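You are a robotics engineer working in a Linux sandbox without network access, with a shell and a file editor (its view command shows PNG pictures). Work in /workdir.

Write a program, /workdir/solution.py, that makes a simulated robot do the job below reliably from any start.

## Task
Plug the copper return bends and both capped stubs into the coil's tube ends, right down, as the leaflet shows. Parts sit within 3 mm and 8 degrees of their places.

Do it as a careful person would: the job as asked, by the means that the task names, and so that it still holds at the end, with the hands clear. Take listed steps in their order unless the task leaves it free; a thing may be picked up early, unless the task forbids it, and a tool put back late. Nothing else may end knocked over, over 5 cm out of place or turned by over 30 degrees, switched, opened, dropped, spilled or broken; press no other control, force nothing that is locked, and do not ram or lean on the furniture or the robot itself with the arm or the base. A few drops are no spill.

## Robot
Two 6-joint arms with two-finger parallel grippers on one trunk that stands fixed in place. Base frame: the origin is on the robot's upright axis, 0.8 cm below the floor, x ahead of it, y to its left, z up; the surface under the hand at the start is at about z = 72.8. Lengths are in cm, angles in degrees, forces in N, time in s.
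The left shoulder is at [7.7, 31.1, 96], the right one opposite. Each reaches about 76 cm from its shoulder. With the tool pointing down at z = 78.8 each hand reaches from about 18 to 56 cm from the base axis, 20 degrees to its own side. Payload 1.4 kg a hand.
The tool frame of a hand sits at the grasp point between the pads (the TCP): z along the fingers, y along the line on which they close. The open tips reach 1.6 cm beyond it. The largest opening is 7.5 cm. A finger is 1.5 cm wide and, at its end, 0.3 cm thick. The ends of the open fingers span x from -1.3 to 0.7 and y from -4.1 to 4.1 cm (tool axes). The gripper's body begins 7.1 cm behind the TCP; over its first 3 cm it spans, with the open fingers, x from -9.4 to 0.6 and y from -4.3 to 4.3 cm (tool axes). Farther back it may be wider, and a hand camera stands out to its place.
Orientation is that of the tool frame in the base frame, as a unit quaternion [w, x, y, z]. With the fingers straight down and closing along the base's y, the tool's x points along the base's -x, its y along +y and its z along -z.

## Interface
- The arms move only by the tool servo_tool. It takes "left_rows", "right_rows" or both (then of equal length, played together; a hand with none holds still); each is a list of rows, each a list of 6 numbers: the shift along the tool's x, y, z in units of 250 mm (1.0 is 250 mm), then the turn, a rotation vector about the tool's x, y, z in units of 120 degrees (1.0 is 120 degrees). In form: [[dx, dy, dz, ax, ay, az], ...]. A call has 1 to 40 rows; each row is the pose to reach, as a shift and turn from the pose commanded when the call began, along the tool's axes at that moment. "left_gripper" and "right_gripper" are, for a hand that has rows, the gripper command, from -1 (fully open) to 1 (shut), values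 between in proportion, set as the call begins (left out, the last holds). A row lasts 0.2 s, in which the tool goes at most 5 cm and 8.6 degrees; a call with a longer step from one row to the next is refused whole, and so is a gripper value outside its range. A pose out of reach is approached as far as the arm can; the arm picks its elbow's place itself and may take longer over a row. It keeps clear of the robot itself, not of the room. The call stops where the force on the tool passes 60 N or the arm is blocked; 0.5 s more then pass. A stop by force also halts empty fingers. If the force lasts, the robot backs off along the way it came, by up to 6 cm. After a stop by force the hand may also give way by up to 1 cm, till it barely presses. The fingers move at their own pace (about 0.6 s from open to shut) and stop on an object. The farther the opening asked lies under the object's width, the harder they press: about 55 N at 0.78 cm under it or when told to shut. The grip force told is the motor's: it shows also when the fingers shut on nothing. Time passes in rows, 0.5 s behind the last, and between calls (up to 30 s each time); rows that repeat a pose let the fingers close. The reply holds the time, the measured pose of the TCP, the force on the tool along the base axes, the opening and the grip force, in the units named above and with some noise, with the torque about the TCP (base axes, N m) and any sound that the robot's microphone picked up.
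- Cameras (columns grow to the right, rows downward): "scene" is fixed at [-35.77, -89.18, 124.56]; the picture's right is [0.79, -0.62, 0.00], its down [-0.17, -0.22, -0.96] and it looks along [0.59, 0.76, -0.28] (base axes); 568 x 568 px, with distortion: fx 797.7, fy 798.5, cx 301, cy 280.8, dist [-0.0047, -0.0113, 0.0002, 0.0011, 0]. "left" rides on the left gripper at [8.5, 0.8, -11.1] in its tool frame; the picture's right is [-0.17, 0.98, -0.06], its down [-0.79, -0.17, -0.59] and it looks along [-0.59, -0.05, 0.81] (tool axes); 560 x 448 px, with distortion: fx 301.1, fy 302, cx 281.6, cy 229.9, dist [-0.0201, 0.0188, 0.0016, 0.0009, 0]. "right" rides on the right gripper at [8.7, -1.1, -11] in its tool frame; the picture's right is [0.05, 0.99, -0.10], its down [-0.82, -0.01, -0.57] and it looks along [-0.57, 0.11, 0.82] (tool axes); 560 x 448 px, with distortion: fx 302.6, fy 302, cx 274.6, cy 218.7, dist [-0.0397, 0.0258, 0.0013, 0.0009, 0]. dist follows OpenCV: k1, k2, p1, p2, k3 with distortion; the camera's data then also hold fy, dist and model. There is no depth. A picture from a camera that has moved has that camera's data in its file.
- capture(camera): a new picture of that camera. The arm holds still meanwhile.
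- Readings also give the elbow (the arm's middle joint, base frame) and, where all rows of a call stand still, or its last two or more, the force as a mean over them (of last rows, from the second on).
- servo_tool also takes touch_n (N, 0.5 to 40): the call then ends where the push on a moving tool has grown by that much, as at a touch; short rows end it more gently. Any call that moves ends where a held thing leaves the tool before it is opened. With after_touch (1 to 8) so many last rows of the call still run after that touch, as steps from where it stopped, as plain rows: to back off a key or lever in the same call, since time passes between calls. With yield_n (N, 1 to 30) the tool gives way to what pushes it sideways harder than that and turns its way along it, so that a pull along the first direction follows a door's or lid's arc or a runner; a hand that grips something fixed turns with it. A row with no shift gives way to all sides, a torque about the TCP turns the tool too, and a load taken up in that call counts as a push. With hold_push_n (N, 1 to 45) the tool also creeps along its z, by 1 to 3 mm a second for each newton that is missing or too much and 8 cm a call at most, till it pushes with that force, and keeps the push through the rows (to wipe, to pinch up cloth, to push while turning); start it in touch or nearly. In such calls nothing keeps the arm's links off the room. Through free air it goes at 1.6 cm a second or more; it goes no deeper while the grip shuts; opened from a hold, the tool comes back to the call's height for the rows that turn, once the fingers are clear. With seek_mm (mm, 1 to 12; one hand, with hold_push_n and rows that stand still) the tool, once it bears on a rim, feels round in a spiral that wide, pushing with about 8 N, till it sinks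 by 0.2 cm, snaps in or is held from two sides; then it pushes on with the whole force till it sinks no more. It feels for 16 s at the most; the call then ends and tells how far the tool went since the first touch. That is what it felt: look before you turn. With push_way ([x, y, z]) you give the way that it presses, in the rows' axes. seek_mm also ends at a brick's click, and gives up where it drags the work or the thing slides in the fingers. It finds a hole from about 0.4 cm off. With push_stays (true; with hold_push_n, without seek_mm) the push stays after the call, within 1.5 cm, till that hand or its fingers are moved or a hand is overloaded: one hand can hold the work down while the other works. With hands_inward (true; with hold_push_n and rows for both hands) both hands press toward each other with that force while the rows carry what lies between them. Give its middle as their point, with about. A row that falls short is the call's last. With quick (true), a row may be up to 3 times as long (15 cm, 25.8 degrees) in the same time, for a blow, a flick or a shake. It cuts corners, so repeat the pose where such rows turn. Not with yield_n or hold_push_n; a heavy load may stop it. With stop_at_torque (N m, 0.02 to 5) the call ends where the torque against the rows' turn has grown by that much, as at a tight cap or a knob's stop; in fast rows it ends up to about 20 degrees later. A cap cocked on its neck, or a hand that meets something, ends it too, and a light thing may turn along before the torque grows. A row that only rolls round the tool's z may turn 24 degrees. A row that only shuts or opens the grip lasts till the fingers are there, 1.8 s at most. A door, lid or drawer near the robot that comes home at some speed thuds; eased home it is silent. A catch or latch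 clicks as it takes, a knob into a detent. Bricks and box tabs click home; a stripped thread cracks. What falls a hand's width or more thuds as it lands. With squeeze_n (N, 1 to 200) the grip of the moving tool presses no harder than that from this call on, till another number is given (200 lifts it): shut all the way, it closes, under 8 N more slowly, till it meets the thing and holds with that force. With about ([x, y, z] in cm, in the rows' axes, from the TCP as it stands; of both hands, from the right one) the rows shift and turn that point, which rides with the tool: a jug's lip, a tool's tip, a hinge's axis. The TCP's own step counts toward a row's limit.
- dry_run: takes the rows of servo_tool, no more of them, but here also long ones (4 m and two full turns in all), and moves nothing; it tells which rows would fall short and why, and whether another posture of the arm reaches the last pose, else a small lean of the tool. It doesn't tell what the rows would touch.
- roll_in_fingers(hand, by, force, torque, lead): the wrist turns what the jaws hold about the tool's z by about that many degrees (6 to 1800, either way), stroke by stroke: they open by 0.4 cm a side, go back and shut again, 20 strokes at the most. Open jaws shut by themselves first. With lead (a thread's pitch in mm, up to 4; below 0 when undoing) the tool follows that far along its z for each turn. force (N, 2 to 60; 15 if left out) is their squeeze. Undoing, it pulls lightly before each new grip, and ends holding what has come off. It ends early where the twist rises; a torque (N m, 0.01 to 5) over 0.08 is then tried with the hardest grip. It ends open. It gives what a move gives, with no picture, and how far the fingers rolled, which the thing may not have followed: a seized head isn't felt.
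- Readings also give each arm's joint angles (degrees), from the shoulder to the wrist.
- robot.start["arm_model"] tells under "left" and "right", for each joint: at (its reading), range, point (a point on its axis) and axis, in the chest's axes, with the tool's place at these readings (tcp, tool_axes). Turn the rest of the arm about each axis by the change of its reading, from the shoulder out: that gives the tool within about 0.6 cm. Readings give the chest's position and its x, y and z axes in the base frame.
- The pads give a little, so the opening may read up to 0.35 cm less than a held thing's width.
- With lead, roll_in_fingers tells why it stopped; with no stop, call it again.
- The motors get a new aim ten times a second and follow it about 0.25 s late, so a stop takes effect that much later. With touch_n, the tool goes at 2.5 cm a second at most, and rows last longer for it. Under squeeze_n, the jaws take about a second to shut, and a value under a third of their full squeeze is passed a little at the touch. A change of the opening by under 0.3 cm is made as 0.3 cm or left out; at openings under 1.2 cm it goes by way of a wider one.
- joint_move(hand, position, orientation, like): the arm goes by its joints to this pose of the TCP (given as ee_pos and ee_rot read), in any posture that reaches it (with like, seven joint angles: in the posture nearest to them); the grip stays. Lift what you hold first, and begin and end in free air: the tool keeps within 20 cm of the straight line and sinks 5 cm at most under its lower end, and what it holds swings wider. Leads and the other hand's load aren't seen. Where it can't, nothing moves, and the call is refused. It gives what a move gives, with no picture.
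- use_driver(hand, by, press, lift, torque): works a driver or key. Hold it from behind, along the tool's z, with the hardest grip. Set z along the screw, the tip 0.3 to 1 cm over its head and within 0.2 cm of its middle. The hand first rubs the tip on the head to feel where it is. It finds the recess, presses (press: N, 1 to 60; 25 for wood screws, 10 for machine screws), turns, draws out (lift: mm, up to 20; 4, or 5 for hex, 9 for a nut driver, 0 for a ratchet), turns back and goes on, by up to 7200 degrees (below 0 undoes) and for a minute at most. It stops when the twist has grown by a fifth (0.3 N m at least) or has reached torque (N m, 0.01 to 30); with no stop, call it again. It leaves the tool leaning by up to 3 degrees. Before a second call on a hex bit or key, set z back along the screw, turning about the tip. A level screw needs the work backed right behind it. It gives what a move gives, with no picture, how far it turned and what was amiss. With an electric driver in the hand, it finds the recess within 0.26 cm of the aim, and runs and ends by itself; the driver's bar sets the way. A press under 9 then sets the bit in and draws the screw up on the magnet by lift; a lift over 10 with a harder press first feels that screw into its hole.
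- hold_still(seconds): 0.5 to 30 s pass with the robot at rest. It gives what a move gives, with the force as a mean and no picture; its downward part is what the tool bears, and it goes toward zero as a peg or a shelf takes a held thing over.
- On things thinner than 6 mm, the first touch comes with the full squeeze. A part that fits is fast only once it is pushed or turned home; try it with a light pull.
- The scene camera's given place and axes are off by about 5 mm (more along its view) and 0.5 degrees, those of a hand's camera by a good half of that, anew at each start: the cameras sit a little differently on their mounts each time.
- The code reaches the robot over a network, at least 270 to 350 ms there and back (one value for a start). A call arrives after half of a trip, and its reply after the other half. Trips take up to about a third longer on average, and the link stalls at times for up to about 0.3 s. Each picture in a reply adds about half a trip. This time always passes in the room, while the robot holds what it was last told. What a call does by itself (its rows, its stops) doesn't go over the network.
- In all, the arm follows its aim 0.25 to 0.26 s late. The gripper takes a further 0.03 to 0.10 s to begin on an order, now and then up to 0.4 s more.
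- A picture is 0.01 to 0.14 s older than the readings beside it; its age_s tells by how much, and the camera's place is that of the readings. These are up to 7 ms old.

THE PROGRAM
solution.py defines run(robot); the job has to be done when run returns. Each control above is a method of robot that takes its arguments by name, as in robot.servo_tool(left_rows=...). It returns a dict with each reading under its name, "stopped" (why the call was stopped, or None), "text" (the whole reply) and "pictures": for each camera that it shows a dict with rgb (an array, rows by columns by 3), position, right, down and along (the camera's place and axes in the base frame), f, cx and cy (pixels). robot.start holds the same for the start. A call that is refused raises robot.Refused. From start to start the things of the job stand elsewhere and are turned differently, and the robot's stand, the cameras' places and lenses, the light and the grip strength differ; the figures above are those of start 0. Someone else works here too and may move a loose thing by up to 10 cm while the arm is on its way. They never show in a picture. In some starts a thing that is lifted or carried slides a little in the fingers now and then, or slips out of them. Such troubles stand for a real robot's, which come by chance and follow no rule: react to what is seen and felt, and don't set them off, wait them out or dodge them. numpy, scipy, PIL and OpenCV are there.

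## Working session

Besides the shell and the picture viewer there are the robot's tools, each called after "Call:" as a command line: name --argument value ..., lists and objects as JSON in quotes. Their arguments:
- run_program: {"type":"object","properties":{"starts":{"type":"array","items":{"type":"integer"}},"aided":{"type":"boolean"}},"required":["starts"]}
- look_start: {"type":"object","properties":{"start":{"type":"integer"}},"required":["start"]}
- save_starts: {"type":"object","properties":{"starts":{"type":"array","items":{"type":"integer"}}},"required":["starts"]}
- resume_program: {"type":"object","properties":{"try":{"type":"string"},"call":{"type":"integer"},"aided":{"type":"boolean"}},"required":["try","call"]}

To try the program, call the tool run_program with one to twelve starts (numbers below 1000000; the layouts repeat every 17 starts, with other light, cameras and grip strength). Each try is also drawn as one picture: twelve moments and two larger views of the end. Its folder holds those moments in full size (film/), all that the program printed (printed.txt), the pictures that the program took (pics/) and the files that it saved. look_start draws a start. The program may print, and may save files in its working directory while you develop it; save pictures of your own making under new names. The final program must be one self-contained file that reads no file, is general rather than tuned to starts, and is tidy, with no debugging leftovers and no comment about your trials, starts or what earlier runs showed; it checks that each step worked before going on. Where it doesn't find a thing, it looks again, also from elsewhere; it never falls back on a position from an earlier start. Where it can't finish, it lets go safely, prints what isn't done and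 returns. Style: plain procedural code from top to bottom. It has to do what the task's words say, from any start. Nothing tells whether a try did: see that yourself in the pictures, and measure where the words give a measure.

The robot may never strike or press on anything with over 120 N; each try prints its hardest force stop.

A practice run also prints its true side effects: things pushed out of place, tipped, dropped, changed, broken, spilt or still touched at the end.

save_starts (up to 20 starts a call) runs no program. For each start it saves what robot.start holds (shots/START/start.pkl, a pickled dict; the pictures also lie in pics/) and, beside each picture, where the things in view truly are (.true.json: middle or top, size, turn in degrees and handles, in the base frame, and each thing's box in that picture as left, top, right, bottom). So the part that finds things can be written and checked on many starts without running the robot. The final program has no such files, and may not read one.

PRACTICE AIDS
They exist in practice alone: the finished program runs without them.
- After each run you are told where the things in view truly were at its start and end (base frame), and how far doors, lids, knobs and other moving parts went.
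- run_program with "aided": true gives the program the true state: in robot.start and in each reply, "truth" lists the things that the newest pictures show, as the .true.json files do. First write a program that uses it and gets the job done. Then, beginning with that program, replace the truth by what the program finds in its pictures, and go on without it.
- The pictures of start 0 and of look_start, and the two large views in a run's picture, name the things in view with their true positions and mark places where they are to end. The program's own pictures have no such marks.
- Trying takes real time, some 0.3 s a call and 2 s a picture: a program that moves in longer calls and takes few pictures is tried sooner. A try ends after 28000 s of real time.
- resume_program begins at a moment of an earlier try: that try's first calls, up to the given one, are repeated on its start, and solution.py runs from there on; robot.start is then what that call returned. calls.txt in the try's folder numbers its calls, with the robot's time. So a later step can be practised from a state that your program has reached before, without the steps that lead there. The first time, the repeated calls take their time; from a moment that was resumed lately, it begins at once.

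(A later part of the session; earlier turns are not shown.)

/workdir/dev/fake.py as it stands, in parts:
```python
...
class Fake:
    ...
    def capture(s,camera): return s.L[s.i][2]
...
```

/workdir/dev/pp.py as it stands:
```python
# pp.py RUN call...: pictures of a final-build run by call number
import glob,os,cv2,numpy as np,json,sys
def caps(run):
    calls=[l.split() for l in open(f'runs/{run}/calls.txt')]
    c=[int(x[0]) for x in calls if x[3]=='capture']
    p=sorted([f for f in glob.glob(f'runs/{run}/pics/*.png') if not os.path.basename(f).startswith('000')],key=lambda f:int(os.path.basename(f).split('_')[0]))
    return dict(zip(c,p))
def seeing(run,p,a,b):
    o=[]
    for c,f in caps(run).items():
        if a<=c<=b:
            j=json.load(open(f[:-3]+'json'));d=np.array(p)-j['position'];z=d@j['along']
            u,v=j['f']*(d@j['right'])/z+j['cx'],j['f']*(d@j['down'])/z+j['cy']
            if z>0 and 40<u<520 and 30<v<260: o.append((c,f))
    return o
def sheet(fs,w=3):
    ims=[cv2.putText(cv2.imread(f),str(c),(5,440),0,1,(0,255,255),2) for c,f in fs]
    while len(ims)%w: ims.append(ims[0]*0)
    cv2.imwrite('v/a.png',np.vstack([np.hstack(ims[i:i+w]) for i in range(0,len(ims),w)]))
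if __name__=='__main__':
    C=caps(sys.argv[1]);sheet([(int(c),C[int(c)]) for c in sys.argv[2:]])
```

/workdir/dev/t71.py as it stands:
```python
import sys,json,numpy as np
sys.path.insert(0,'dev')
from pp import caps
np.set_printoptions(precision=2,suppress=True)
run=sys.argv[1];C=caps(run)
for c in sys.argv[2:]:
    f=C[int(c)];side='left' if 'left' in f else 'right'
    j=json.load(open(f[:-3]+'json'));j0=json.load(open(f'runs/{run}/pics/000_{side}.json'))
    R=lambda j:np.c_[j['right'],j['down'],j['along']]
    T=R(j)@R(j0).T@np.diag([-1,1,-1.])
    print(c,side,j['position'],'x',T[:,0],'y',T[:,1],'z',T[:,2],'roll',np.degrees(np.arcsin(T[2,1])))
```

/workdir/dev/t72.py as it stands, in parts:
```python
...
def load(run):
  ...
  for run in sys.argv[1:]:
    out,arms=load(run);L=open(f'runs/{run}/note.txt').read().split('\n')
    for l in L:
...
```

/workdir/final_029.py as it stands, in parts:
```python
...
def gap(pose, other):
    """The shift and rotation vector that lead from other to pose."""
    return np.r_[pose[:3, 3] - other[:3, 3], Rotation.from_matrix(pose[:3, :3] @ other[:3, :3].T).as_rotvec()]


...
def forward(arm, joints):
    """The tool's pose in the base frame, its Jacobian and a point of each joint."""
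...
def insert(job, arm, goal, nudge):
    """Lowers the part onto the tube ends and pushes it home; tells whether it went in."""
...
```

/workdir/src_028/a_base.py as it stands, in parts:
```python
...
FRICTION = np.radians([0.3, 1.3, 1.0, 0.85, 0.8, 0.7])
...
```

```bash
cd /workdir && ls runs/029_start134/film; python3 dev/pp.py 029_start134 415 416 417 422 423 424 428 429 430; cat src/d_survey.py
```

```text
00_0s.png
01_48s.png
02_81s.png
03_135s.png
04_216s.png
05_277s.png
06_388s.png
07_478s.png
08_664s.png
09_919s.png
10_1021s.png
11_1193s.png


# ---------------------------------------------------------------- looking round

def park(job, arm):
    """Takes the hand aside, high over its own end of the bench."""
    goal = inverse(arm, frame(turn("z", 25 * arm["sign"]) @ turn("y", -10) @ DOWN, (30, 46 * arm["sign"], 100)))
    if norm(goal - arm["joints"]) > 0.2:
        travel(arm, goal, obstacles(job, arm))


def make_room(job, arm):
    """Parks the other arm; where this one hems it in, this one goes first."""
    try:
        park(job, arm["partner"])
    except Setback:
        park(job, arm)
        park(job, arm["partner"])


def look_at(job, arm, aim, twist, slope, distance, swing=0, coming=()):
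    """A picture of a place, taken as nearly as can be with the given twist, slope off the vertical and distance.

    The arm keeps clear of the other arm and of the postures that are coming for it.  None if there is no such view.
    """
    other, opened, away = arm["partner"], dict(arm, opening=7.5), aim - shoulder(arm)
    screen = np.vstack([arm_balls(other, joints) for joints in (other["joints"], *coming)])
    others, screen = np.vstack([obstacles(job, arm), padded(screen)]), screen[norm(screen[:, :3] - aim, axis=1) > 3.5]
    heading = np.degrees(np.arctan2(away[1], away[0])) + swing
    changes = product(range(-32, 33, 8), (0, -25, 25, -50, 50), (0, -15, 15, -30, 30), (0, 3, 6, 10))
    for more, twisted, swung, farther in sorted(changes, key=lambda c: np.abs(c) @ [1, 0.4, 0.8, 2.5]):
        line_of_sight = turn("z", heading + swung) @ turn("y", -min(slope + more, 80))
        rotation = line_of_sight @ turn("z", twist + twisted) @ DOWN @ turn("y", 22)
        eye = aim + line_of_sight[:, 2] * (distance + farther)
        if (cdist(np.linspace(aim, eye, 30), screen[:, :3]) < screen[:, 3] + 0.6).any():
            continue
        joints = reach(arm, frame(rotation, eye - rotation @ arm["mount"][:3, 3]), margin=7.0)
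        if joints is not None and clearance(opened, joints, others) > 2.5 and not hidden(eye, np.array([aim]))[0]:
            travel(arm, joints, others)
            if arm["opening"] < 7.2 and not arm["held"]:
                play(arm, [arm["command"]] * 3, 7.5)
            return snap(arm)
    return None


def learn(arm, seen):
    """Adds a sighting of the coil to the arm's calibration and drops any that disagrees with the rest."""
    arm["sightings"].append(seen)
    misses = calibrate(arm)
    if misses.max() > 4:
        say("drop", arm["side"], seen["share"], seen["count"], misses.argmax(), len(misses), misses.max())
        del arm["sightings"][misses.argmax()]
        calibrate(arm)
    if not arm["partner"]["sightings"]:
        arm["partner"]["errors"][:7] = arm["errors"][:7]


def find_coil(job, arm, view):
    """Finds the coil in a picture although the arm's errors are not well known yet, and learns from it."""
    guess, sure = search_coil(view), len(arm["sightings"]) >= 3
    found = [sight_coil(arm, view, job["seated"])] if sure else []
    if guess is not None:
        offset = view["camera"] @ inv(guess)
        whole = sample(1 - view["hand"], project(view, guess, HOLES[[0, 15]] * 1.22)).min() > 0.5
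        if not whole and not arm["sightings"]:      # the pattern may be a pitch off, so it only serves to aim better
            arm["errors"][:2] = to_base(arm["errors"], offset)[:2, 3]
            return False
        if sure or not whole:
            steps = np.vstack([HOLES - HOLES[3], HOLES - HOLES[11]])
            guess = moved(guess, steps[norm(steps - offset[:3, 3], axis=1).argmin()])
        found.append(sight_coil(arm, view, job["seated"], guess))
    if any(found):
        learn(arm, max(filter(None, found), key=lambda seen: seen["share"]))
    return any(found)


def measure_arm(job, arm):
    """Looks at the coil from several sides to learn where it is and how the arm and its camera are off."""
    arm["sightings"] = []
    for x, y in ((0, 3), (0, 4), (0, 15), (0, 2), (8, 5), (0, 6), (-6, -10), (0, 0)):
        views = [look_at(job, arm, (x, y * arm["sign"], 1), 20 * arm["sign"], 44 + x, 33)]
        if views[0] and find_coil(job, arm, views[0]):
            break
    else:
        raise Setback("the coil was not found")
    for y, twist, slope, distance in COIL_VIEWS:
        view = look_at(job, arm, (0, y * arm["sign"], 0.1), twist * arm["sign"], slope, distance)
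        if view:
            find_coil(job, arm, view)
            views.append(view)
    if len(arm["sightings"]) < 5:
        raise Setback("the coil was not seen well enough")
    sight_fingers(arm, views)
    calibrate(arm)
    say("errors", arm["side"], len(arm["sightings"]), arm["errors"], arm["fingers_seen"], gap(arm["mount"], arm["told_mount"])[:3])


def track_coil(job, arm, view):
    """Finds the coil in the newest picture; if it has been shifted, both arms' calibrations move along with it."""
    things = job["seated"] + [dict(other["held"], pose=held_pose(other)) for other in job["arms"] if other["held"]]
    view["hand"], guess = with_partner(arm, view), slide_to_coil(view, job["seated"])
    slid, seen = sight_coil(arm, dict(view), things, guess), sight_coil(arm, dict(view), things)
    if slid and (not seen or slid["share"] > seen["share"] + 0.03):
        seen = slid
    if not seen:
        return False
    view["camera"], reckoned = seen["tool"] @ seen["mount"], tool_at(arm, view["joints"], view["play"])
    x, y, _, _, _, yaw = gap(seen["tool"] @ inv(reckoned), np.eye(4))
    say("track", arm["side"], x, y, np.degrees(yaw), seen["share"], seen is slid)
    if norm([x, y, 15 * yaw]) > 0.45:
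        for each in job["arms"]:
            for sighting in each["sightings"]:
                sighting["tool"] = frame(turn("z", np.degrees(yaw)), (x, y, 0)) @ sighting["tool"]
            if each["sightings"]:
                calibrate(each)
    return True


def coil_views(job, arm):
    """Pictures of the coil.  An arm that has not been measured, or no longer finds the coil, is measured first."""
    make_room(job, arm)
    for measured in (len(arm["sightings"]) >= 5, False):
        if not measured:
            measure_arm(job, arm)
        looks = (look_at(job, arm, (0, y * arm["sign"], 1), 0, 55, 28, swing * arm["sign"])
                 for y, swing in ((6, -10), (3, 25)))
        views = [view for view in looks if view and track_coil(job, arm, view)]
        if views:
            return views
    raise Setback("the coil was not found")


def scan(job, arm, looks):
    """Pictures of places on the arm's own side; the coil, where it shows, refines the arm's calibration."""
    make_room(job, arm)
    views, sign = [], arm["sign"]
    for x, y, twist, slope, swing in looks + RANDOM.normal(0, [0.5, 0.5, 4, 2, 4], np.shape(looks)):
        view = look_at(job, arm, (x, y * sign, -11), twist * sign, slope, 27, swing * sign)
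        seen = view and sight_coil(arm, view, job["seated"])
        if seen and seen["count"] > 120:
            learn(arm, seen)
        views += [view] if view else []
    for view in views:
        view["camera"] = tool_at(arm, view["joints"], view["play"]) @ camera_mount(arm)
        say(view.update(side=arm["side"]))
    return views
```

View /workdir/v/a.png

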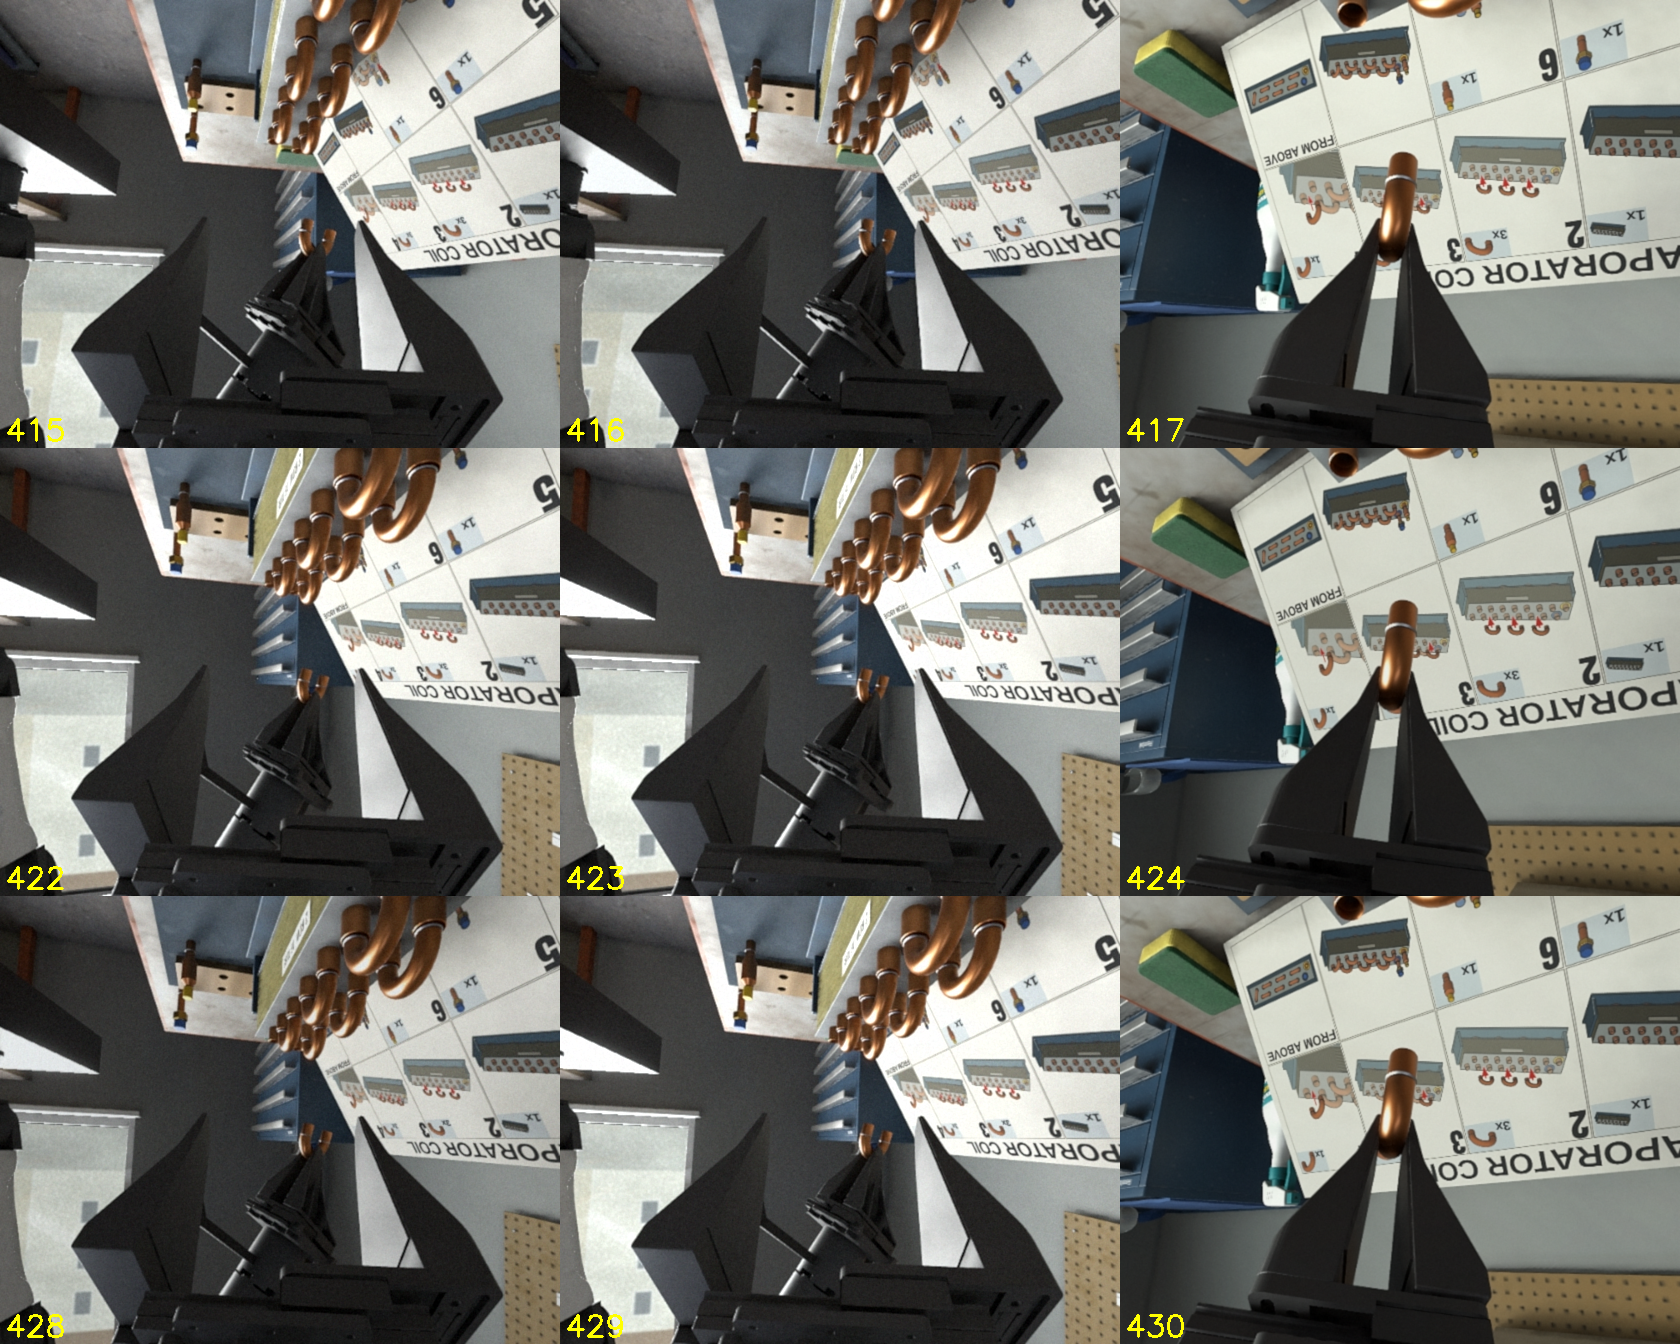

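```bash
cd /workdir && sed -n 355,415p runs/029_start134/calls.txt | awk '{printf "%s %s %s; ",$1,$2,substr($4,1,3)}'; echo; python3 dev/t71.py 029_start134 $(sed -n 355,450p runs/029_start134/calls.txt | awk '$4=="capture"{print $1}') | cut -c1-120; grep -h TEXT runs/0*/note.txt | sed 's/^\[[0-9]*\] //; s/[0-9.]\+/N/g' | sort | uniq -c | sort -rn | cut -c1-330 | head -20
```

```text
355 656.7 ser; 356 661.1 ser; 357 661.5 cap; 358 664.3 ser; 359 664.8 cap; 360 667.1 ser; 361 667.5 cap; 362 669.6 ser; 363 670.0 cap; 364 671.6 ser; 365 673.5 ser; 366 674.9 ser; 367 676.2 ser; 368 678.0 ser; 369 684.4 ser; 370 691.1 ser; 371 691.5 cap; 372 692.2 cap; 373 692.7 cap; 374 696.2 ser; 375 696.6 cap; 376 697.2 cap; 377 699.1 ser; 378 700.6 ser; 379 702.1 ser; 380 703.6 ser; 381 704.0 cap; 382 704.5 cap; 383 706.4 ser; 384 707.9 ser; 385 709.5 ser; 386 711.0 ser; 387 712.4 ser; 388 712.8 cap; 389 713.3 cap; 390 715.7 ser; 391 716.2 cap; 392 716.8 cap; 393 718.8 ser; 394 720.1 ser; 395 720.5 cap; 396 721.1 cap; 397 723.0 ser; 398 724.4 ser; 399 724.7 cap; 400 725.3 cap; 401 727.3 ser; 402 729.0 ser; 403 729.5 cap; 404 730.0 cap; 405 736.8 ser; 406 739.2 ser; 407 746.0 ser; 408 746.4 cap; 409 747.2 cap; 410 747.8 cap; 411 755.3 ser; 412 757.8 ser; 413 761.0 ser; 414 767.9 ser; 415 768.3 cap; 
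357 right [45.43, -50.88, 90.89] x [-0.16 -0.89 -0.43] y [-0.99  0.15  0.06] z [ 0.01  0.44 -0.9 ] roll 3.69768109310405
359 right [45.5, -48.12, 85.31] x [-0.17 -0.89 -0.43] y [-0.99  0.16  0.06] z [ 0.01  0.43 -0.9 ] roll 3.425744329426051
361 right [45.96, -46.89, 83.28] x [-0.17 -0.89 -0.43] y [-0.99  0.15  0.06] z [ 0.01  0.43 -0.9 ] roll 3.59072965864161
363 right [45.93, -46.16, 81.57] x [-0.17 -0.89 -0.42] y [-0.99  0.16  0.06] z [ 0.02  0.43 -0.9 ] roll 3.35981023614054
371 left [42.07, 9.25, 100.25] x [-0.06  0.66 -0.75] y [0.99 0.11 0.01] z [ 0.09 -0.74 -0.67] roll 0.47892953900192203
372 left [42.07, 9.25, 100.25] x [-0.06  0.66 -0.75] y [0.99 0.11 0.01] z [ 0.09 -0.74 -0.67] roll 0.47892953900192203
373 right [35.62, -15.06, 97.95] x [-0.71  0.54 -0.45] y [ 0.63  0.78 -0.05] z [ 0.32 -0.32 -0.89] roll -2.9302035888184
375 left [42.07, 9.24, 100.25] x [-0.06  0.66 -0.75] y [0.99 0.11 0.01] z [ 0.09 -0.74 -0.67] roll 0.4786814396136735
376 right [35.15, -15.44, 95.03] x [-0.72  0.52 -0.46] y [ 0.6   0.8  -0.03] z [ 0.35 -0.3  -0.89] roll -1.7776902357371
381 left [42.07, 9.24, 100.25] x [-0.06  0.66 -0.75] y [0.99 0.11 0.01] z [ 0.09 -0.74 -0.66] roll 0.47843334023440043
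382 right [35.41, -15.45, 94.92] x [-0.71  0.52 -0.47] y [ 0.6   0.8  -0.03] z [ 0.36 -0.3  -0.88] roll -1.5884694178870
388 left [42.07, 9.24, 100.25] x [-0.06  0.66 -0.75] y [0.99 0.11 0.01] z [ 0.09 -0.74 -0.66] roll 0.47818524086409836
389 right [35.43, -15.46, 94.96] x [-0.71  0.52 -0.47] y [ 0.6   0.8  -0.02] z [ 0.36 -0.3  -0.88] roll -1.3800839614922
391 left [42.07, 9.24, 100.25] x [-0.06  0.66 -0.75] y [0.99 0.11 0.01] z [ 0.09 -0.74 -0.66] roll 0.47818524086409836
392 right [35.38, -15.49, 93.89] x [-0.73  0.52 -0.45] y [ 0.6   0.8  -0.06] z [ 0.33 -0.31 -0.89] roll -3.1616791265325
395 left [42.07, 9.24, 100.25] x [-0.06  0.66 -0.75] y [0.99 0.11 0.01] z [ 0.09 -0.74 -0.66] roll 0.4839081450276019
396 right [35.38, -15.5, 93.89] x [-0.73  0.52 -0.45] y [ 0.6   0.8  -0.05] z [ 0.33 -0.31 -0.89] roll -3.08929110106339
399 left [42.07, 9.24, 100.25] x [-0.06  0.66 -0.75] y [0.99 0.11 0.01] z [ 0.09 -0.74 -0.66] roll 0.48366004545825686
400 right [35.47, -15.55, 93.9] x [-0.73  0.52 -0.45] y [ 0.6   0.8  -0.05] z [ 0.33 -0.31 -0.89] roll -3.03950780319309
403 left [42.1, 9.27, 100.26] x [-0.07  0.66 -0.75] y [0.99 0.11 0.01] z [ 0.09 -0.74 -0.67] roll 0.47892953900192203
404 right [37.51, -15.0, 96.17] x [-0.61  0.55 -0.57] y [0.63 0.78 0.08] z [ 0.49 -0.3  -0.82] roll 4.858009142553089
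408 left [41.44, 9.97, 100.58] x [-0.09  0.67 -0.73] y [0.99 0.13 0.  ] z [ 0.09 -0.73 -0.68] roll 0.00923092307728629
409 left [41.44, 9.97, 100.58] x [-0.09  0.67 -0.73] y [0.99 0.13 0.  ] z [ 0.09 -0.73 -0.68] roll 0.00923092307728629
410 right [37.71, -15.15, 99.96] x [-0.57  0.56 -0.6 ] y [0.62 0.77 0.12] z [ 0.53 -0.31 -0.79] roll 6.9962834144368635
415 left [44.3, 10.28, 100.83] x [-0.02  0.68 -0.73] y [1.   0.04 0.01] z [ 0.04 -0.73 -0.68] roll 0.4926701338237173
416 left [44.3, 10.28, 100.83] x [-0.02  0.68 -0.73] y [1.   0.04 0.01] z [ 0.04 -0.73 -0.68] roll 0.4926701338237173
417 right [37.94, -15.16, 100.6] x [-0.58  0.56 -0.6 ] y [0.63 0.77 0.1 ] z [ 0.52 -0.32 -0.8 ] roll 5.968721760607372
422 left [41.47, 11.63, 95.77] x [-0.07  0.55 -0.83] y [0.99 0.13 0.01] z [ 0.11 -0.83 -0.55] roll 0.4165382566452991
423 left [41.47, 11.63, 95.77] x [-0.07  0.55 -0.83] y [0.99 0.13 0.01] z [ 0.11 -0.83 -0.55] roll 0.4165382566452991
424 right [38.64, -14.3, 100.94] x [-0.53  0.61 -0.59] y [0.69 0.71 0.13] z [ 0.5  -0.34 -0.8 ] roll 7.412477316297135
428 left [41.11, 11.63, 95.98] x [-0.08  0.57 -0.82] y [ 0.99  0.13 -0.  ] z [ 0.11 -0.81 -0.58] roll -0.025804301091634
429 left [41.11, 11.63, 95.98] x [-0.08  0.57 -0.82] y [ 0.99  0.13 -0.  ] z [ 0.11 -0.81 -0.58] roll -0.025804301091634
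430 right [38.12, -14.9, 100.73] x [-0.56  0.57 -0.6 ] y [0.65 0.75 0.11] z [ 0.51 -0.33 -0.79] roll 6.337575895689691
443 left [33.35, 13.22, 102.03] x [-0.53  0.62 -0.58] y [ 0.77  0.64 -0.01] z [ 0.36 -0.45 -0.82] roll -0.60812876816713
445 left [26.73, -0.73, 102.19] x [-0.79  0.23 -0.57] y [ 0.3   0.95 -0.02] z [ 0.54 -0.19 -0.82] roll -1.26961565257954
449 right [27.06, -27.23, 102.79] x [-0.77 -0.38 -0.51] y [-0.44  0.9  -0.01] z [ 0.46  0.22 -0.86] roll -0.304144614767
    301 TEXT ['head pan, tilt: [-N, N]']
    263 TEXT None ['stops so far: N']
     15 TEXT ['left hand out of reach, approached as far as the arm can: row N (row N: joint N at its end (N is at the shoulder); short by N cm and N degrees)']
      9 TEXT ['heard: thud']
      8 TEXT stopped in row N (right hand): the held thing left the tool; the commanded pose is now the measured one []
      5 TEXT ['right hand out of reach, approached as far as the arm can: row N (row N: the arm would meet the other arm; short by N cm and N degrees)']
      4 TEXT stopped in row N (left hand): the held thing left the tool; the commanded pose is now the measured one []
      4 TEXT stopped in row N (left hand): the arm was blocked; the commanded pose is now the measured one ['stops so far: N', 'stopped in row N (left hand): the arm was blocked; the commanded pose is now the measured one']
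      3 TEXT ['heard: thud, thud']
      2 TEXT stopped in row N (right hand): the held thing left the tool; the commanded pose is now the measured one ['heard: thud']
      2 TEXT ['left hand out of reach, approached as far as the arm can: row N (row N: the arm would meet the other arm; short by N cm and N degrees)']
      1 TEXT stopped in row N (right hand): the arm was blocked; the commanded pose is now the measured one []
      1 TEXT stopped in row N (right hand): the arm was blocked; the commanded pose is now the measured one ['stops so far: N', 'stopped in row N (right hand): the arm was blocked; the commanded pose is now the measured one']
      1 TEXT stopped in row N (left hand): the held thing left the tool; the commanded pose is now the measured one ['heard: thud']
      1 TEXT stopped in row N (left hand): the arm was blocked; the commanded pose is now the measured one []
      1 TEXT ["left hand out of reach, approached as far as the arm can: row N (row N: the arm can't take that pose from this posture; short by N cm and N degrees)"]
      1 TEXT None ['heard: thud', 'stops so far: N']
```

```bash
cd /workdir && cp -r src src_029 && cat > solution.py <<'EOF'
def run(robot):
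    def show(r):
        print(r.get("stopped"), [l for l in r["text"].split("\n") if not l.startswith(("left", "chest"))])
    show(robot.start)
    show(robot.capture(camera="right"))
    show(robot.servo_tool(right_rows=[[0] * 6] * 2))
    show(robot.servo_tool(right_rows=[[0, 0, -0.04, 0, 0, 0]] * 2))
EOF
```

```text
(no output)
```

Call:
resume_program --try "029_start134" --call 401

```text
start 134: the program ran to its end; ended at 731 s after 3 calls; force stops 0; side effects: bend is still touched; picture: runs/030_start134/film.png
truly, at the start (base frame, cm): return bend middle [35.5, 2.2, 73.9], turned -98.0 degrees; return bend middle [43.2, 14.7, 73.9], turned 83.0 degrees; return bend middle [48.0, 14.1, 73.9], turned 83.0 degrees; return bend middle [52.8, 13.5, 73.9], turned 83.0 degrees; return bend middle [37.4, -32.5, 73.9], turned 83.0 degrees; return bend middle [41.8, -38.3, 73.9], turned 157.0 degrees; return bend middle [47.1, -33.7, 73.9], turned 83.0 degrees; yellow capped inlet stub middle [33.9, -25.0, 75.6], turned -10.0 degrees; blue capped outlet stub middle [30.4, -38.7, 74.7], turned 123.0 degrees; evaporator coil middle [47.5, -9.8, 78.5], turned -97.0 degrees; coil job board middle [42.7, -9.2, 72.1], turned -97.0 degrees; coil leaflet middle [62.4, -25.2, 84.4], turned -97.0 degrees; sponge middle [50.4, -50.9, 72.8]
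truly, at the end (base frame, cm): return bend middle [45.2, -16.0, 85.6], turned -97.0 degrees; return bend middle [49.0, -10.9, 85.6], turned 83.0 degrees; return bend middle [47.0, -1.3, 85.6], turned 83.0 degrees; return bend middle [49.9, -3.6, 85.6], turned 84.0 degrees; return bend middle [46.0, -8.7, 85.6], turned 83.0 degrees; return bend middle [48.1, -18.2, 85.6], turned -97.0 degrees; return bend middle [46.0, -22.7, 85.6], turned -36.0 degrees; yellow capped inlet stub middle [33.9, -25.0, 75.6], turned -10.0 degrees; blue capped outlet stub middle [30.4, -38.7, 74.7], turned 123.0 degrees; evaporator coil middle [47.5, -9.8, 78.5], turned -97.0 degrees; coil leaflet middle [62.4, -25.2, 84.4], turned -97.0 degrees; coil job board middle [42.7, -9.2, 72.1], turned -97.0 degrees; sponge middle [50.4, -50.9, 72.8]; long nose pliers handle middle [74.4, -19.7, 71.9], turned to -0.0 degrees (shut 0.0, open 35.0); long nose pliers middle [76.6, -22.0, 71.9], turned -94.0 degrees; wire brush middle [70.8, 10.5, 73.2], turned -97.0 degrees
truly, parts that move: degreaser spray trigger turns from 0 (shut) to 20 (open) degrees: -0 at the start, -0 to -0 on the way, -0 at the end; long nose pliers handle turns from 0 (shut) to 35 (open) degrees: -0 at the start, -0 to -0 on the way, -0 at the end; thermostat dial turns from -50 (shut) to 50 (open) degrees: -50 at the start, -50 to -50 on the way, -50 at the end; bench scale tare button slides from 0 (shut) to 2 (open) mm: -0 at the start, -0 to -0 on the way, -0 at the end
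None ['time: 727.3', 'right_ee_pos: [45.59, -22.86, 87.68]', 'right_ee_rot: [0.205, 0.305, 0.925, -0.095]', 'right_force: [-0.2, 0.5, 18.3]', 'right_mean force: [0.41, -0.12, 18.36]', 'right_moment: [0.03, -0.05, -0.32]', 'right_opening: 1.06', 'right_finger_force: 58.8', 'right_joint angles: [14.7, 24.8, 0.0, 98.1, 42.5, 111.9, 48.4]', 'right_elbow: [18.7, -26.7, 119.99]', "right joints allow a turn about the tool's z of: [70.0, -170.0]"]
None ['taken']
None ['time: 729.6', 'right_ee_pos: [46.03, -22.84, 87.01]', 'right_ee_rot: [0.211, 0.311, 0.922, -0.096]', 'right_force: [0.6, -1.6, 5.2]', 'right_mean force: [-0.14, 0.34, 4.24]', 'right_moment: [-0.03, -0.07, -0.02]', 'right_opening: 1.06', 'right_finger_force: 59.2', 'right_joint angles: [14.8, 25.6, 0.0, 98.7, 40.6, 112.5, 49.0]', 'right_elbow: [19.0, -26.6, 119.8]', "right joints allow a turn about the tool's z of: [70.0, -170.0]"]
None ['time: 730.9', 'right_ee_pos: [45.99, -22.69, 87.04]', 'right_ee_rot: [0.212, 0.309, 0.922, -0.095]', 'right_force: [0.2, -0.6, -0.1]', 'right_moment: [-0.02, -0.06, 0.01]', 'right_opening: 1.06', 'right_finger_force: 59.1', 'right_joint angles: [15.0, 25.5, 0.0, 98.7, 40.6, 112.5, 49.0]', 'right_elbow: [18.9, -26.49, 119.79]', "right joints allow a turn about the tool's z of: [60.0, -170.0]"]
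```

```bash
cd /workdir && cp final_029.py solution.py; grep -h "  push" runs/0{19,20,21,28}*/note.txt | awk '{print $3}' | sort -n | uniq -c; grep -l "  push \(2[0-9]\|30\)" runs/0{16,18,19,20,21,28}*/note.txt | cut -d/ -f2 | tr '\n' ' '; cat > dev/t73.py <<'EOF'
import sys
sys.path.insert(0,'dev')
from t72 import *
for run in sys.argv[1:]:
    try: out,arms=load(run)
    except Exception as e: print(run,e);continue
    for i in range(1,len(out)-1):
        for side in arms:
            s=out[i][side]
            if s['rows'] is None: continue
            a=arms[side];g=gap(forward(a,s['c'])[0],forward(a,s['q'])[0])
            if norm(g[:3])>5 or np.degrees(norm(g[3:]))>14:
                j=next((j for j in range(i+1,len(out)) if out[j][side]['rows'] is not None),None)
                if j is None: continue
                t=out[j][side];h=gap(forward(a,t['c'])[0],forward(a,t['q'])[0])
                print(run,i,side,'gap %.1f cm %.0f deg'%(norm(g[:3]),np.degrees(norm(g[3:]))),'F',s['r'][side+'_force'],'-> %.1f cm %.0f deg'%(norm(h[:3]),np.degrees(norm(h[3:]))),'F',t['r'][side+'_force'],s['r']['stopped'] or '')
EOF
OMP_NUM_THREADS=1 python3 dev/t73.py $(ls runs | grep '^02[018]') > /tmp/t73.txt; wc -l /tmp/t73.txt; sort -k5 -n -r /tmp/t73.txt | head -50
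```

```text
    319 0
    316 8
     30 14
     11 21
      1 30
016_start19 016_start31 018_start39 019_start56 020_start100 020_start101 021_start74 028_start119 028_start120 028_start122 028_start125 213 /tmp/t73.txt
021_start82 924 right gap 22.0 cm 58 deg F [-0.7, -0.1, 0.7] -> 0.8 cm 1 deg F [2.3, -0.2, 0.1] stopped in row 7 (right hand): the held thing left the tool; the commanded pose is now the measured one
028_start125 122 left gap 18.6 cm 35 deg F [2.4, -0.6, 24.5] -> 1.7 cm 2 deg F [-1.4, 1.2, 7.5] 
021_start71 611 right gap 17.4 cm 3 deg F [1.0, 0.2, -0.3] -> 1.1 cm 2 deg F [0.6, 0.0, -0.9] stopped in row 9 (right hand): the held thing left the tool; the commanded pose is now the measured one
020_start100 122 left gap 14.9 cm 27 deg F [-0.4, 1.3, 19.0] -> 0.9 cm 2 deg F [-1.2, 1.8, 4.3] 
020_start101 124 left gap 14.5 cm 26 deg F [2.1, -1.9, 17.3] -> 1.0 cm 2 deg F [1.5, 0.0, 5.0] 
021_start82 802 right gap 14.1 cm 25 deg F [1.4, 2.7, 10.6] -> 0.9 cm 2 deg F [0.5, 1.1, 1.6] 
028_start125 118 left gap 13.6 cm 25 deg F [0.9, -1.4, 18.4] -> 1.0 cm 2 deg F [0.7, -1.5, 4.6] 
028_start122 373 right gap 13.6 cm 26 deg F [-0.1, 1.7, 18.5] -> 1.0 cm 2 deg F [-0.6, -0.2, 2.3] 
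020_start100 177 right gap 13.1 cm 25 deg F [0.7, -0.9, 20.3] -> 0.9 cm 2 deg F [-0.8, -0.2, 4.7] 
021_start71 363 right gap 11.3 cm 20 deg F [-1.6, -1.1, 13.1] -> 0.7 cm 1 deg F [-1.8, -1.5, 2.7] 
020_start108 410 left gap 11.2 cm 20 deg F [3.7, -2.2, 9.6] -> 0.6 cm 1 deg F [1.1, -1.7, 0.3] 
028_start123 500 left gap 10.5 cm 18 deg F [-0.9, 0.3, 10.2] -> 0.5 cm 1 deg F [-1.5, 0.6, 2.9] 
021_start73 94 left gap 10.3 cm 15 deg F [-2.0, 0.1, -13.0] -> 2.1 cm 3 deg F [0.8, 1.0, -1.3] 
020_start100 118 left gap 10.3 cm 18 deg F [1.7, -0.5, 15.3] -> 0.5 cm 1 deg F [0.6, -0.1, 4.0] 
020_start101 120 left gap 10.0 cm 17 deg F [2.1, -2.5, 12.4] -> 0.6 cm 1 deg F [0.4, -1.0, 5.1] 
020_start101 216 left gap 9.9 cm 16 deg F [-2.3, 1.6, -7.0] -> 2.5 cm 4 deg F [0.0, 0.0, -1.7] 
020_start101 215 left gap 9.9 cm 16 deg F [-3.1, 1.8, -6.1] -> 9.9 cm 16 deg F [-2.3, 1.6, -7.0] 
021_start80 393 left gap 9.8 cm 18 deg F [1.1, 0.2, 11.8] -> 0.5 cm 1 deg F [-1.2, 0.1, 4.3] 
020_start107 486 right gap 9.8 cm 15 deg F [0.8, 1.5, 5.3] -> 0.4 cm 0 deg F [0.9, 1.7, 0.6] 
020_start101 214 left gap 9.8 cm 15 deg F [-3.5, 1.2, -6.7] -> 9.9 cm 16 deg F [-3.1, 1.8, -6.1] 
028_start122 369 right gap 9.7 cm 18 deg F [1.2, 2.5, 11.4] -> 0.6 cm 1 deg F [-1.1, -0.1, 1.6] 
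021_start77 599 left gap 9.7 cm 17 deg F [3.3, -2.6, 6.4] -> 0.5 cm 1 deg F [1.7, -0.9, 0.7] 
021_start77 570 left gap 9.7 cm 17 deg F [4.3, -1.0, 6.6] -> 0.5 cm 1 deg F [0.7, 0.2, 1.2] 
028_start125 114 left gap 9.5 cm 16 deg F [-1.1, 0.4, 10.8] -> 0.5 cm 1 deg F [-2.5, 1.3, 3.0] 
028_start120 350 right gap 9.3 cm 16 deg F [0.8, 0.9, 18.1] -> 0.7 cm 1 deg F [1.7, -0.4, 5.4] 
021_start77 618 left gap 9.3 cm 16 deg F [2.1, -1.2, 7.0] -> 0.5 cm 1 deg F [0.2, 0.6, 0.5] 
020_start100 173 right gap 9.1 cm 17 deg F [1.9, -1.5, 16.8] -> 0.4 cm 1 deg F [-0.5, -0.8, 3.2] 
028_start119 405 right gap 8.9 cm 17 deg F [-0.7, 0.2, 18.7] -> 0.6 cm 1 deg F [-1.2, -0.7, 2.9] 
021_start73 404 right gap 8.9 cm 14 deg F [1.4, 1.5, 7.1] -> 0.4 cm 0 deg F [1.5, 0.5, 0.2] 
020_start107 527 left gap 8.9 cm 17 deg F [2.9, -1.6, 6.2] -> 1.3 cm 3 deg F [-0.4, 1.3, 0.8] 
021_start70 445 right gap 8.8 cm 15 deg F [-0.1, 1.1, 6.1] -> 0.5 cm 1 deg F [-0.5, 0.0, 0.5] 
020_start101 294 right gap 8.7 cm 15 deg F [2.3, 1.2, 11.5] -> 0.5 cm 1 deg F [-2.5, 0.2, 2.4] 
028_start119 360 right gap 8.6 cm 16 deg F [1.0, -0.1, 18.5] -> 0.6 cm 1 deg F [0.6, -0.1, 1.9] 
021_start82 798 right gap 8.5 cm 15 deg F [2.1, 4.3, 6.1] -> 0.1 cm 0 deg F [2.3, 2.5, -0.5] 
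021_start73 93 left gap 8.5 cm 12 deg F [-1.7, 1.3, -8.8] -> 10.3 cm 15 deg F [-2.0, 0.1, -13.0] 
028_start128 460 right gap 8.4 cm 13 deg F [-3.3, -2.5, 5.7] -> 0.4 cm 1 deg F [-3.6, -2.8, -2.0] 
021_start74 272 right gap 8.3 cm 13 deg F [-1.2, -0.6, 17.8] -> 0.3 cm 1 deg F [-2.6, -1.6, 3.3] 
021_start84 634 right gap 8.1 cm 14 deg F [1.3, 2.3, 6.4] -> 0.5 cm 1 deg F [0.6, 0.5, 0.4] 
021_start73 429 right gap 8.1 cm 12 deg F [2.2, 1.0, 4.8] -> 0.3 cm 0 deg F [0.1, -1.6, 1.4] 
021_start70 198 right gap 8.1 cm 13 deg F [-4.2, -0.3, -5.3] -> 2.8 cm 4 deg F [0.2, 0.7, -1.2] 
021_start77 515 left gap 8.0 cm 15 deg F [0.0, -0.7, 6.6] -> 0.5 cm 1 deg F [-1.2, -0.3, 0.7] 
020_start106 300 left gap 8.0 cm 15 deg F [-0.3, -0.4, 9.1] -> 0.4 cm 1 deg F [-0.2, 0.7, 3.6] 
021_start77 670 right gap 7.9 cm 15 deg F [1.7, 1.9, 5.9] -> 0.3 cm 1 deg F [-1.2, 1.1, 0.4] 
020_start107 720 left gap 7.9 cm 15 deg F [-0.6, -0.3, 13.3] -> 1.5 cm 3 deg F [-2.1, -0.6, 4.9] 
020_start105 334 right gap 7.9 cm 13 deg F [-1.1, 0.3, 7.2] -> 0.4 cm 1 deg F [-0.3, -1.5, 0.8] 
021_start70 599 left gap 7.8 cm 14 deg F [-0.5, -1.4, 6.6] -> 0.2 cm 0 deg F [-0.8, -0.5, 1.0] 
020_start104 253 right gap 7.8 cm 13 deg F [2.1, 1.9, 5.6] -> 0.4 cm 1 deg F [0.4, -0.1, 1.5] 
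020_start101 234 left gap 7.7 cm 13 deg F [2.7, -0.8, 3.9] -> 0.4 cm 1 deg F [0.0, -0.1, 0.3] 
021_start84 591 right gap 7.5 cm 13 deg F [0.7, -0.9, 6.3] -> 0.5 cm 1 deg F [-0.2, 0.4, 1.3] 
020_start108 287 left gap 7.5 cm 13 deg F [-1.5, 0.2, 7.4] -> 0.3 cm 0 deg F [-1.3, 0.5, 1.4] 
```

```bash
cd /workdir && cat > dev/t74.py <<'EOF'
import sys
sys.path.insert(0,'dev')
from t72 import *
R=[]
for run in sys.argv[1:]:
    out,arms=load(run);L=open(f'runs/{run}/note.txt').read().split('\n')
    push={int(l[1:l.index(']')])-3 for l in L if '  push' in l and ' push 0' not in l}|{int(l[1:l.index(']')])-2 for l in L if ' push 0' in l}
    for i in range(1,len(out)-1):
        for side in arms:
            s=out[i][side]
            if s['rows'] is None or len(s['rows'])<4 or i in push or s['r']['stopped'] or norm(s['rows'][-1]-s['rows'][-3])>1e-4: continue
            a=arms[side];g=gap(forward(a,s['c'])[0],forward(a,s['q'])[0])
            R.append((np.degrees(s['c']-s['q']),norm(g[:3]),run,i,side,s['r'][side+'_force'],len(s['rows']),s['r'][side+'_opening']))
D=np.abs([r[0] for r in R]);print(len(D))
for p in (50,90,99,99.7): print(p,np.percentile(D,p,0),np.percentile([r[1] for r in R],p))
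for r in sorted(R,key=lambda r:-(np.abs(r[0])-np.degrees(FRICTION)).max())[:25]: print(*r)
EOF
OMP_NUM_THREADS=1 python3 dev/t74.py $(ls runs | grep '^02[018]')
```

```text
6423
50 [0.36 1.26 0.95 0.84 0.76 0.71] 0.7992557150039616
90 [0.54 1.83 1.46 1.27 1.07 0.97] 1.4991381673110047
99 [0.73 2.38 2.15 1.79 1.33 1.22] 2.4002620319001626
99.7 [0.8  2.74 2.71 2.87 1.52 1.54] 2.806020302438091
[ 0.26  1.65 -1.1   5.86 -0.12  0.34] 2.6899265138196915 028_start121 345 right [-4.3, -3.0, -1.1] 5 2.33
[ 2.27 -2.36 -1.35  5.6   2.41  4.24] 1.5678473987709334 021_start82 1033 left [2.1, -0.3, -2.0] 9 2.98
[ 0.38  3.82 -5.57  2.96  0.64  0.57] 0.8728606752239041 021_start74 920 left [-5.7, 2.6, -1.3] 12 7.48
[ 1.96  4.39  2.63 -4.02 -1.24  0.29] 4.84025680568944 021_start71 494 left [-0.9, 6.9, 16.4] 8 2.29
[ 0.35  2.75  1.34 -3.87  0.34  0.02] 2.259436558779252 021_start71 591 left [-0.7, 1.1, 8.5] 6 1.04
[ 0.46  2.63 -3.71  2.44  0.89  0.92] 0.7130558031910734 028_start123 592 right [-4.6, -5.6, -2.2] 10 7.49
[-0.42  1.15 -3.71  3.23 -0.98  1.2 ] 1.0370301111611142 020_start107 536 left [-0.4, -1.2, -2.1] 32 2.29
[-0.04  3.38 -3.57  3.36 -0.56  1.67] 0.8877994901607199 020_start107 732 left [-3.6, 2.9, -2.1] 10 7.46
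[-0.13  3.39 -3.53  3.09 -0.65  1.11] 0.8904373051142968 020_start107 539 left [-2.6, 1.7, -2.3] 10 7.5
[-0.13  3.28 -3.49  3.34 -0.69  1.28] 0.8499435404260095 020_start107 407 left [-2.7, 1.4, -2.2] 10 7.48
[ 0.44  3.73 -2.99  2.77  0.43  1.03] 1.6859754197371617 020_start107 364 left [-5.9, 0.0, -1.6] 8 1.06
[-0.06 -1.   -3.39  2.59 -1.65  1.55] 2.801216222917282 020_start107 645 left [-0.3, 0.0, -2.3] 5 2.19
[-0.14  0.44 -0.95  3.23 -0.2  -0.01] 0.9035155561622331 020_start107 681 left [3.1, -0.3, 0.4] 9 3.38
[ 0.72  0.94 -3.33  2.99  2.03  1.98] 1.0334827453448951 020_start107 575 left [0.2, -0.7, -2.7] 21 7.5
[ 0.75  0.87 -3.32  3.11  2.02  2.07] 1.0592541249051277 020_start107 443 left [0.4, -0.6, -2.0] 19 7.48
[ 0.11  2.61 -3.26  1.81 -1.12 -1.19] 0.8839069617748853 021_start74 702 left [-6.0, 2.6, -1.3] 17 7.48
[ 0.6   0.92 -1.31  3.1   0.8   0.38] 0.7761298736488174 020_start107 541 left [2.1, 0.5, 1.0] 19 7.5
[ 0.03  0.19  3.2  -3.05 -2.18 -0.04] 1.6019669556086495 021_start71 497 left [2.1, 0.5, 7.0] 4 2.33
[ 1.24  2.42  2.41 -3.04 -1.13  0.23] 3.1560330449490195 021_start71 492 left [2.4, 3.1, 11.7] 7 2.29
[ 0.01  0.19  3.16 -3.02 -2.15  0.02] 1.5771741742543344 021_start71 498 left [2.2, 1.0, 7.7] 4 2.33
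[ 0.17  1.63 -1.77  3.02  0.45 -0.33] 0.6608050314399769 020_start107 573 left [-2.5, -1.2, 0.6] 21 7.5
[ 0.37  2.45 -3.16  2.06  0.9  -0.95] 0.7698856854069719 020_start107 33 right [-4.1, -3.8, -1.7] 10 7.5
[ 0.25  0.02  0.22  0.14  0.08 -2.81] 0.4936777847852723 021_start71 587 left [-0.4, -0.7, 0.0] 4 1.15
[ 0.82  0.65 -0.93  2.94  0.88  0.54] 0.881735850037976 020_start107 734 left [3.0, 2.1, 1.1] 19 7.46
[-0.46  3.39 -0.87  0.88 -0.89 -0.24] 2.437322386921842 020_start107 646 left [-0.1, -1.0, 1.0] 29 2.19
```

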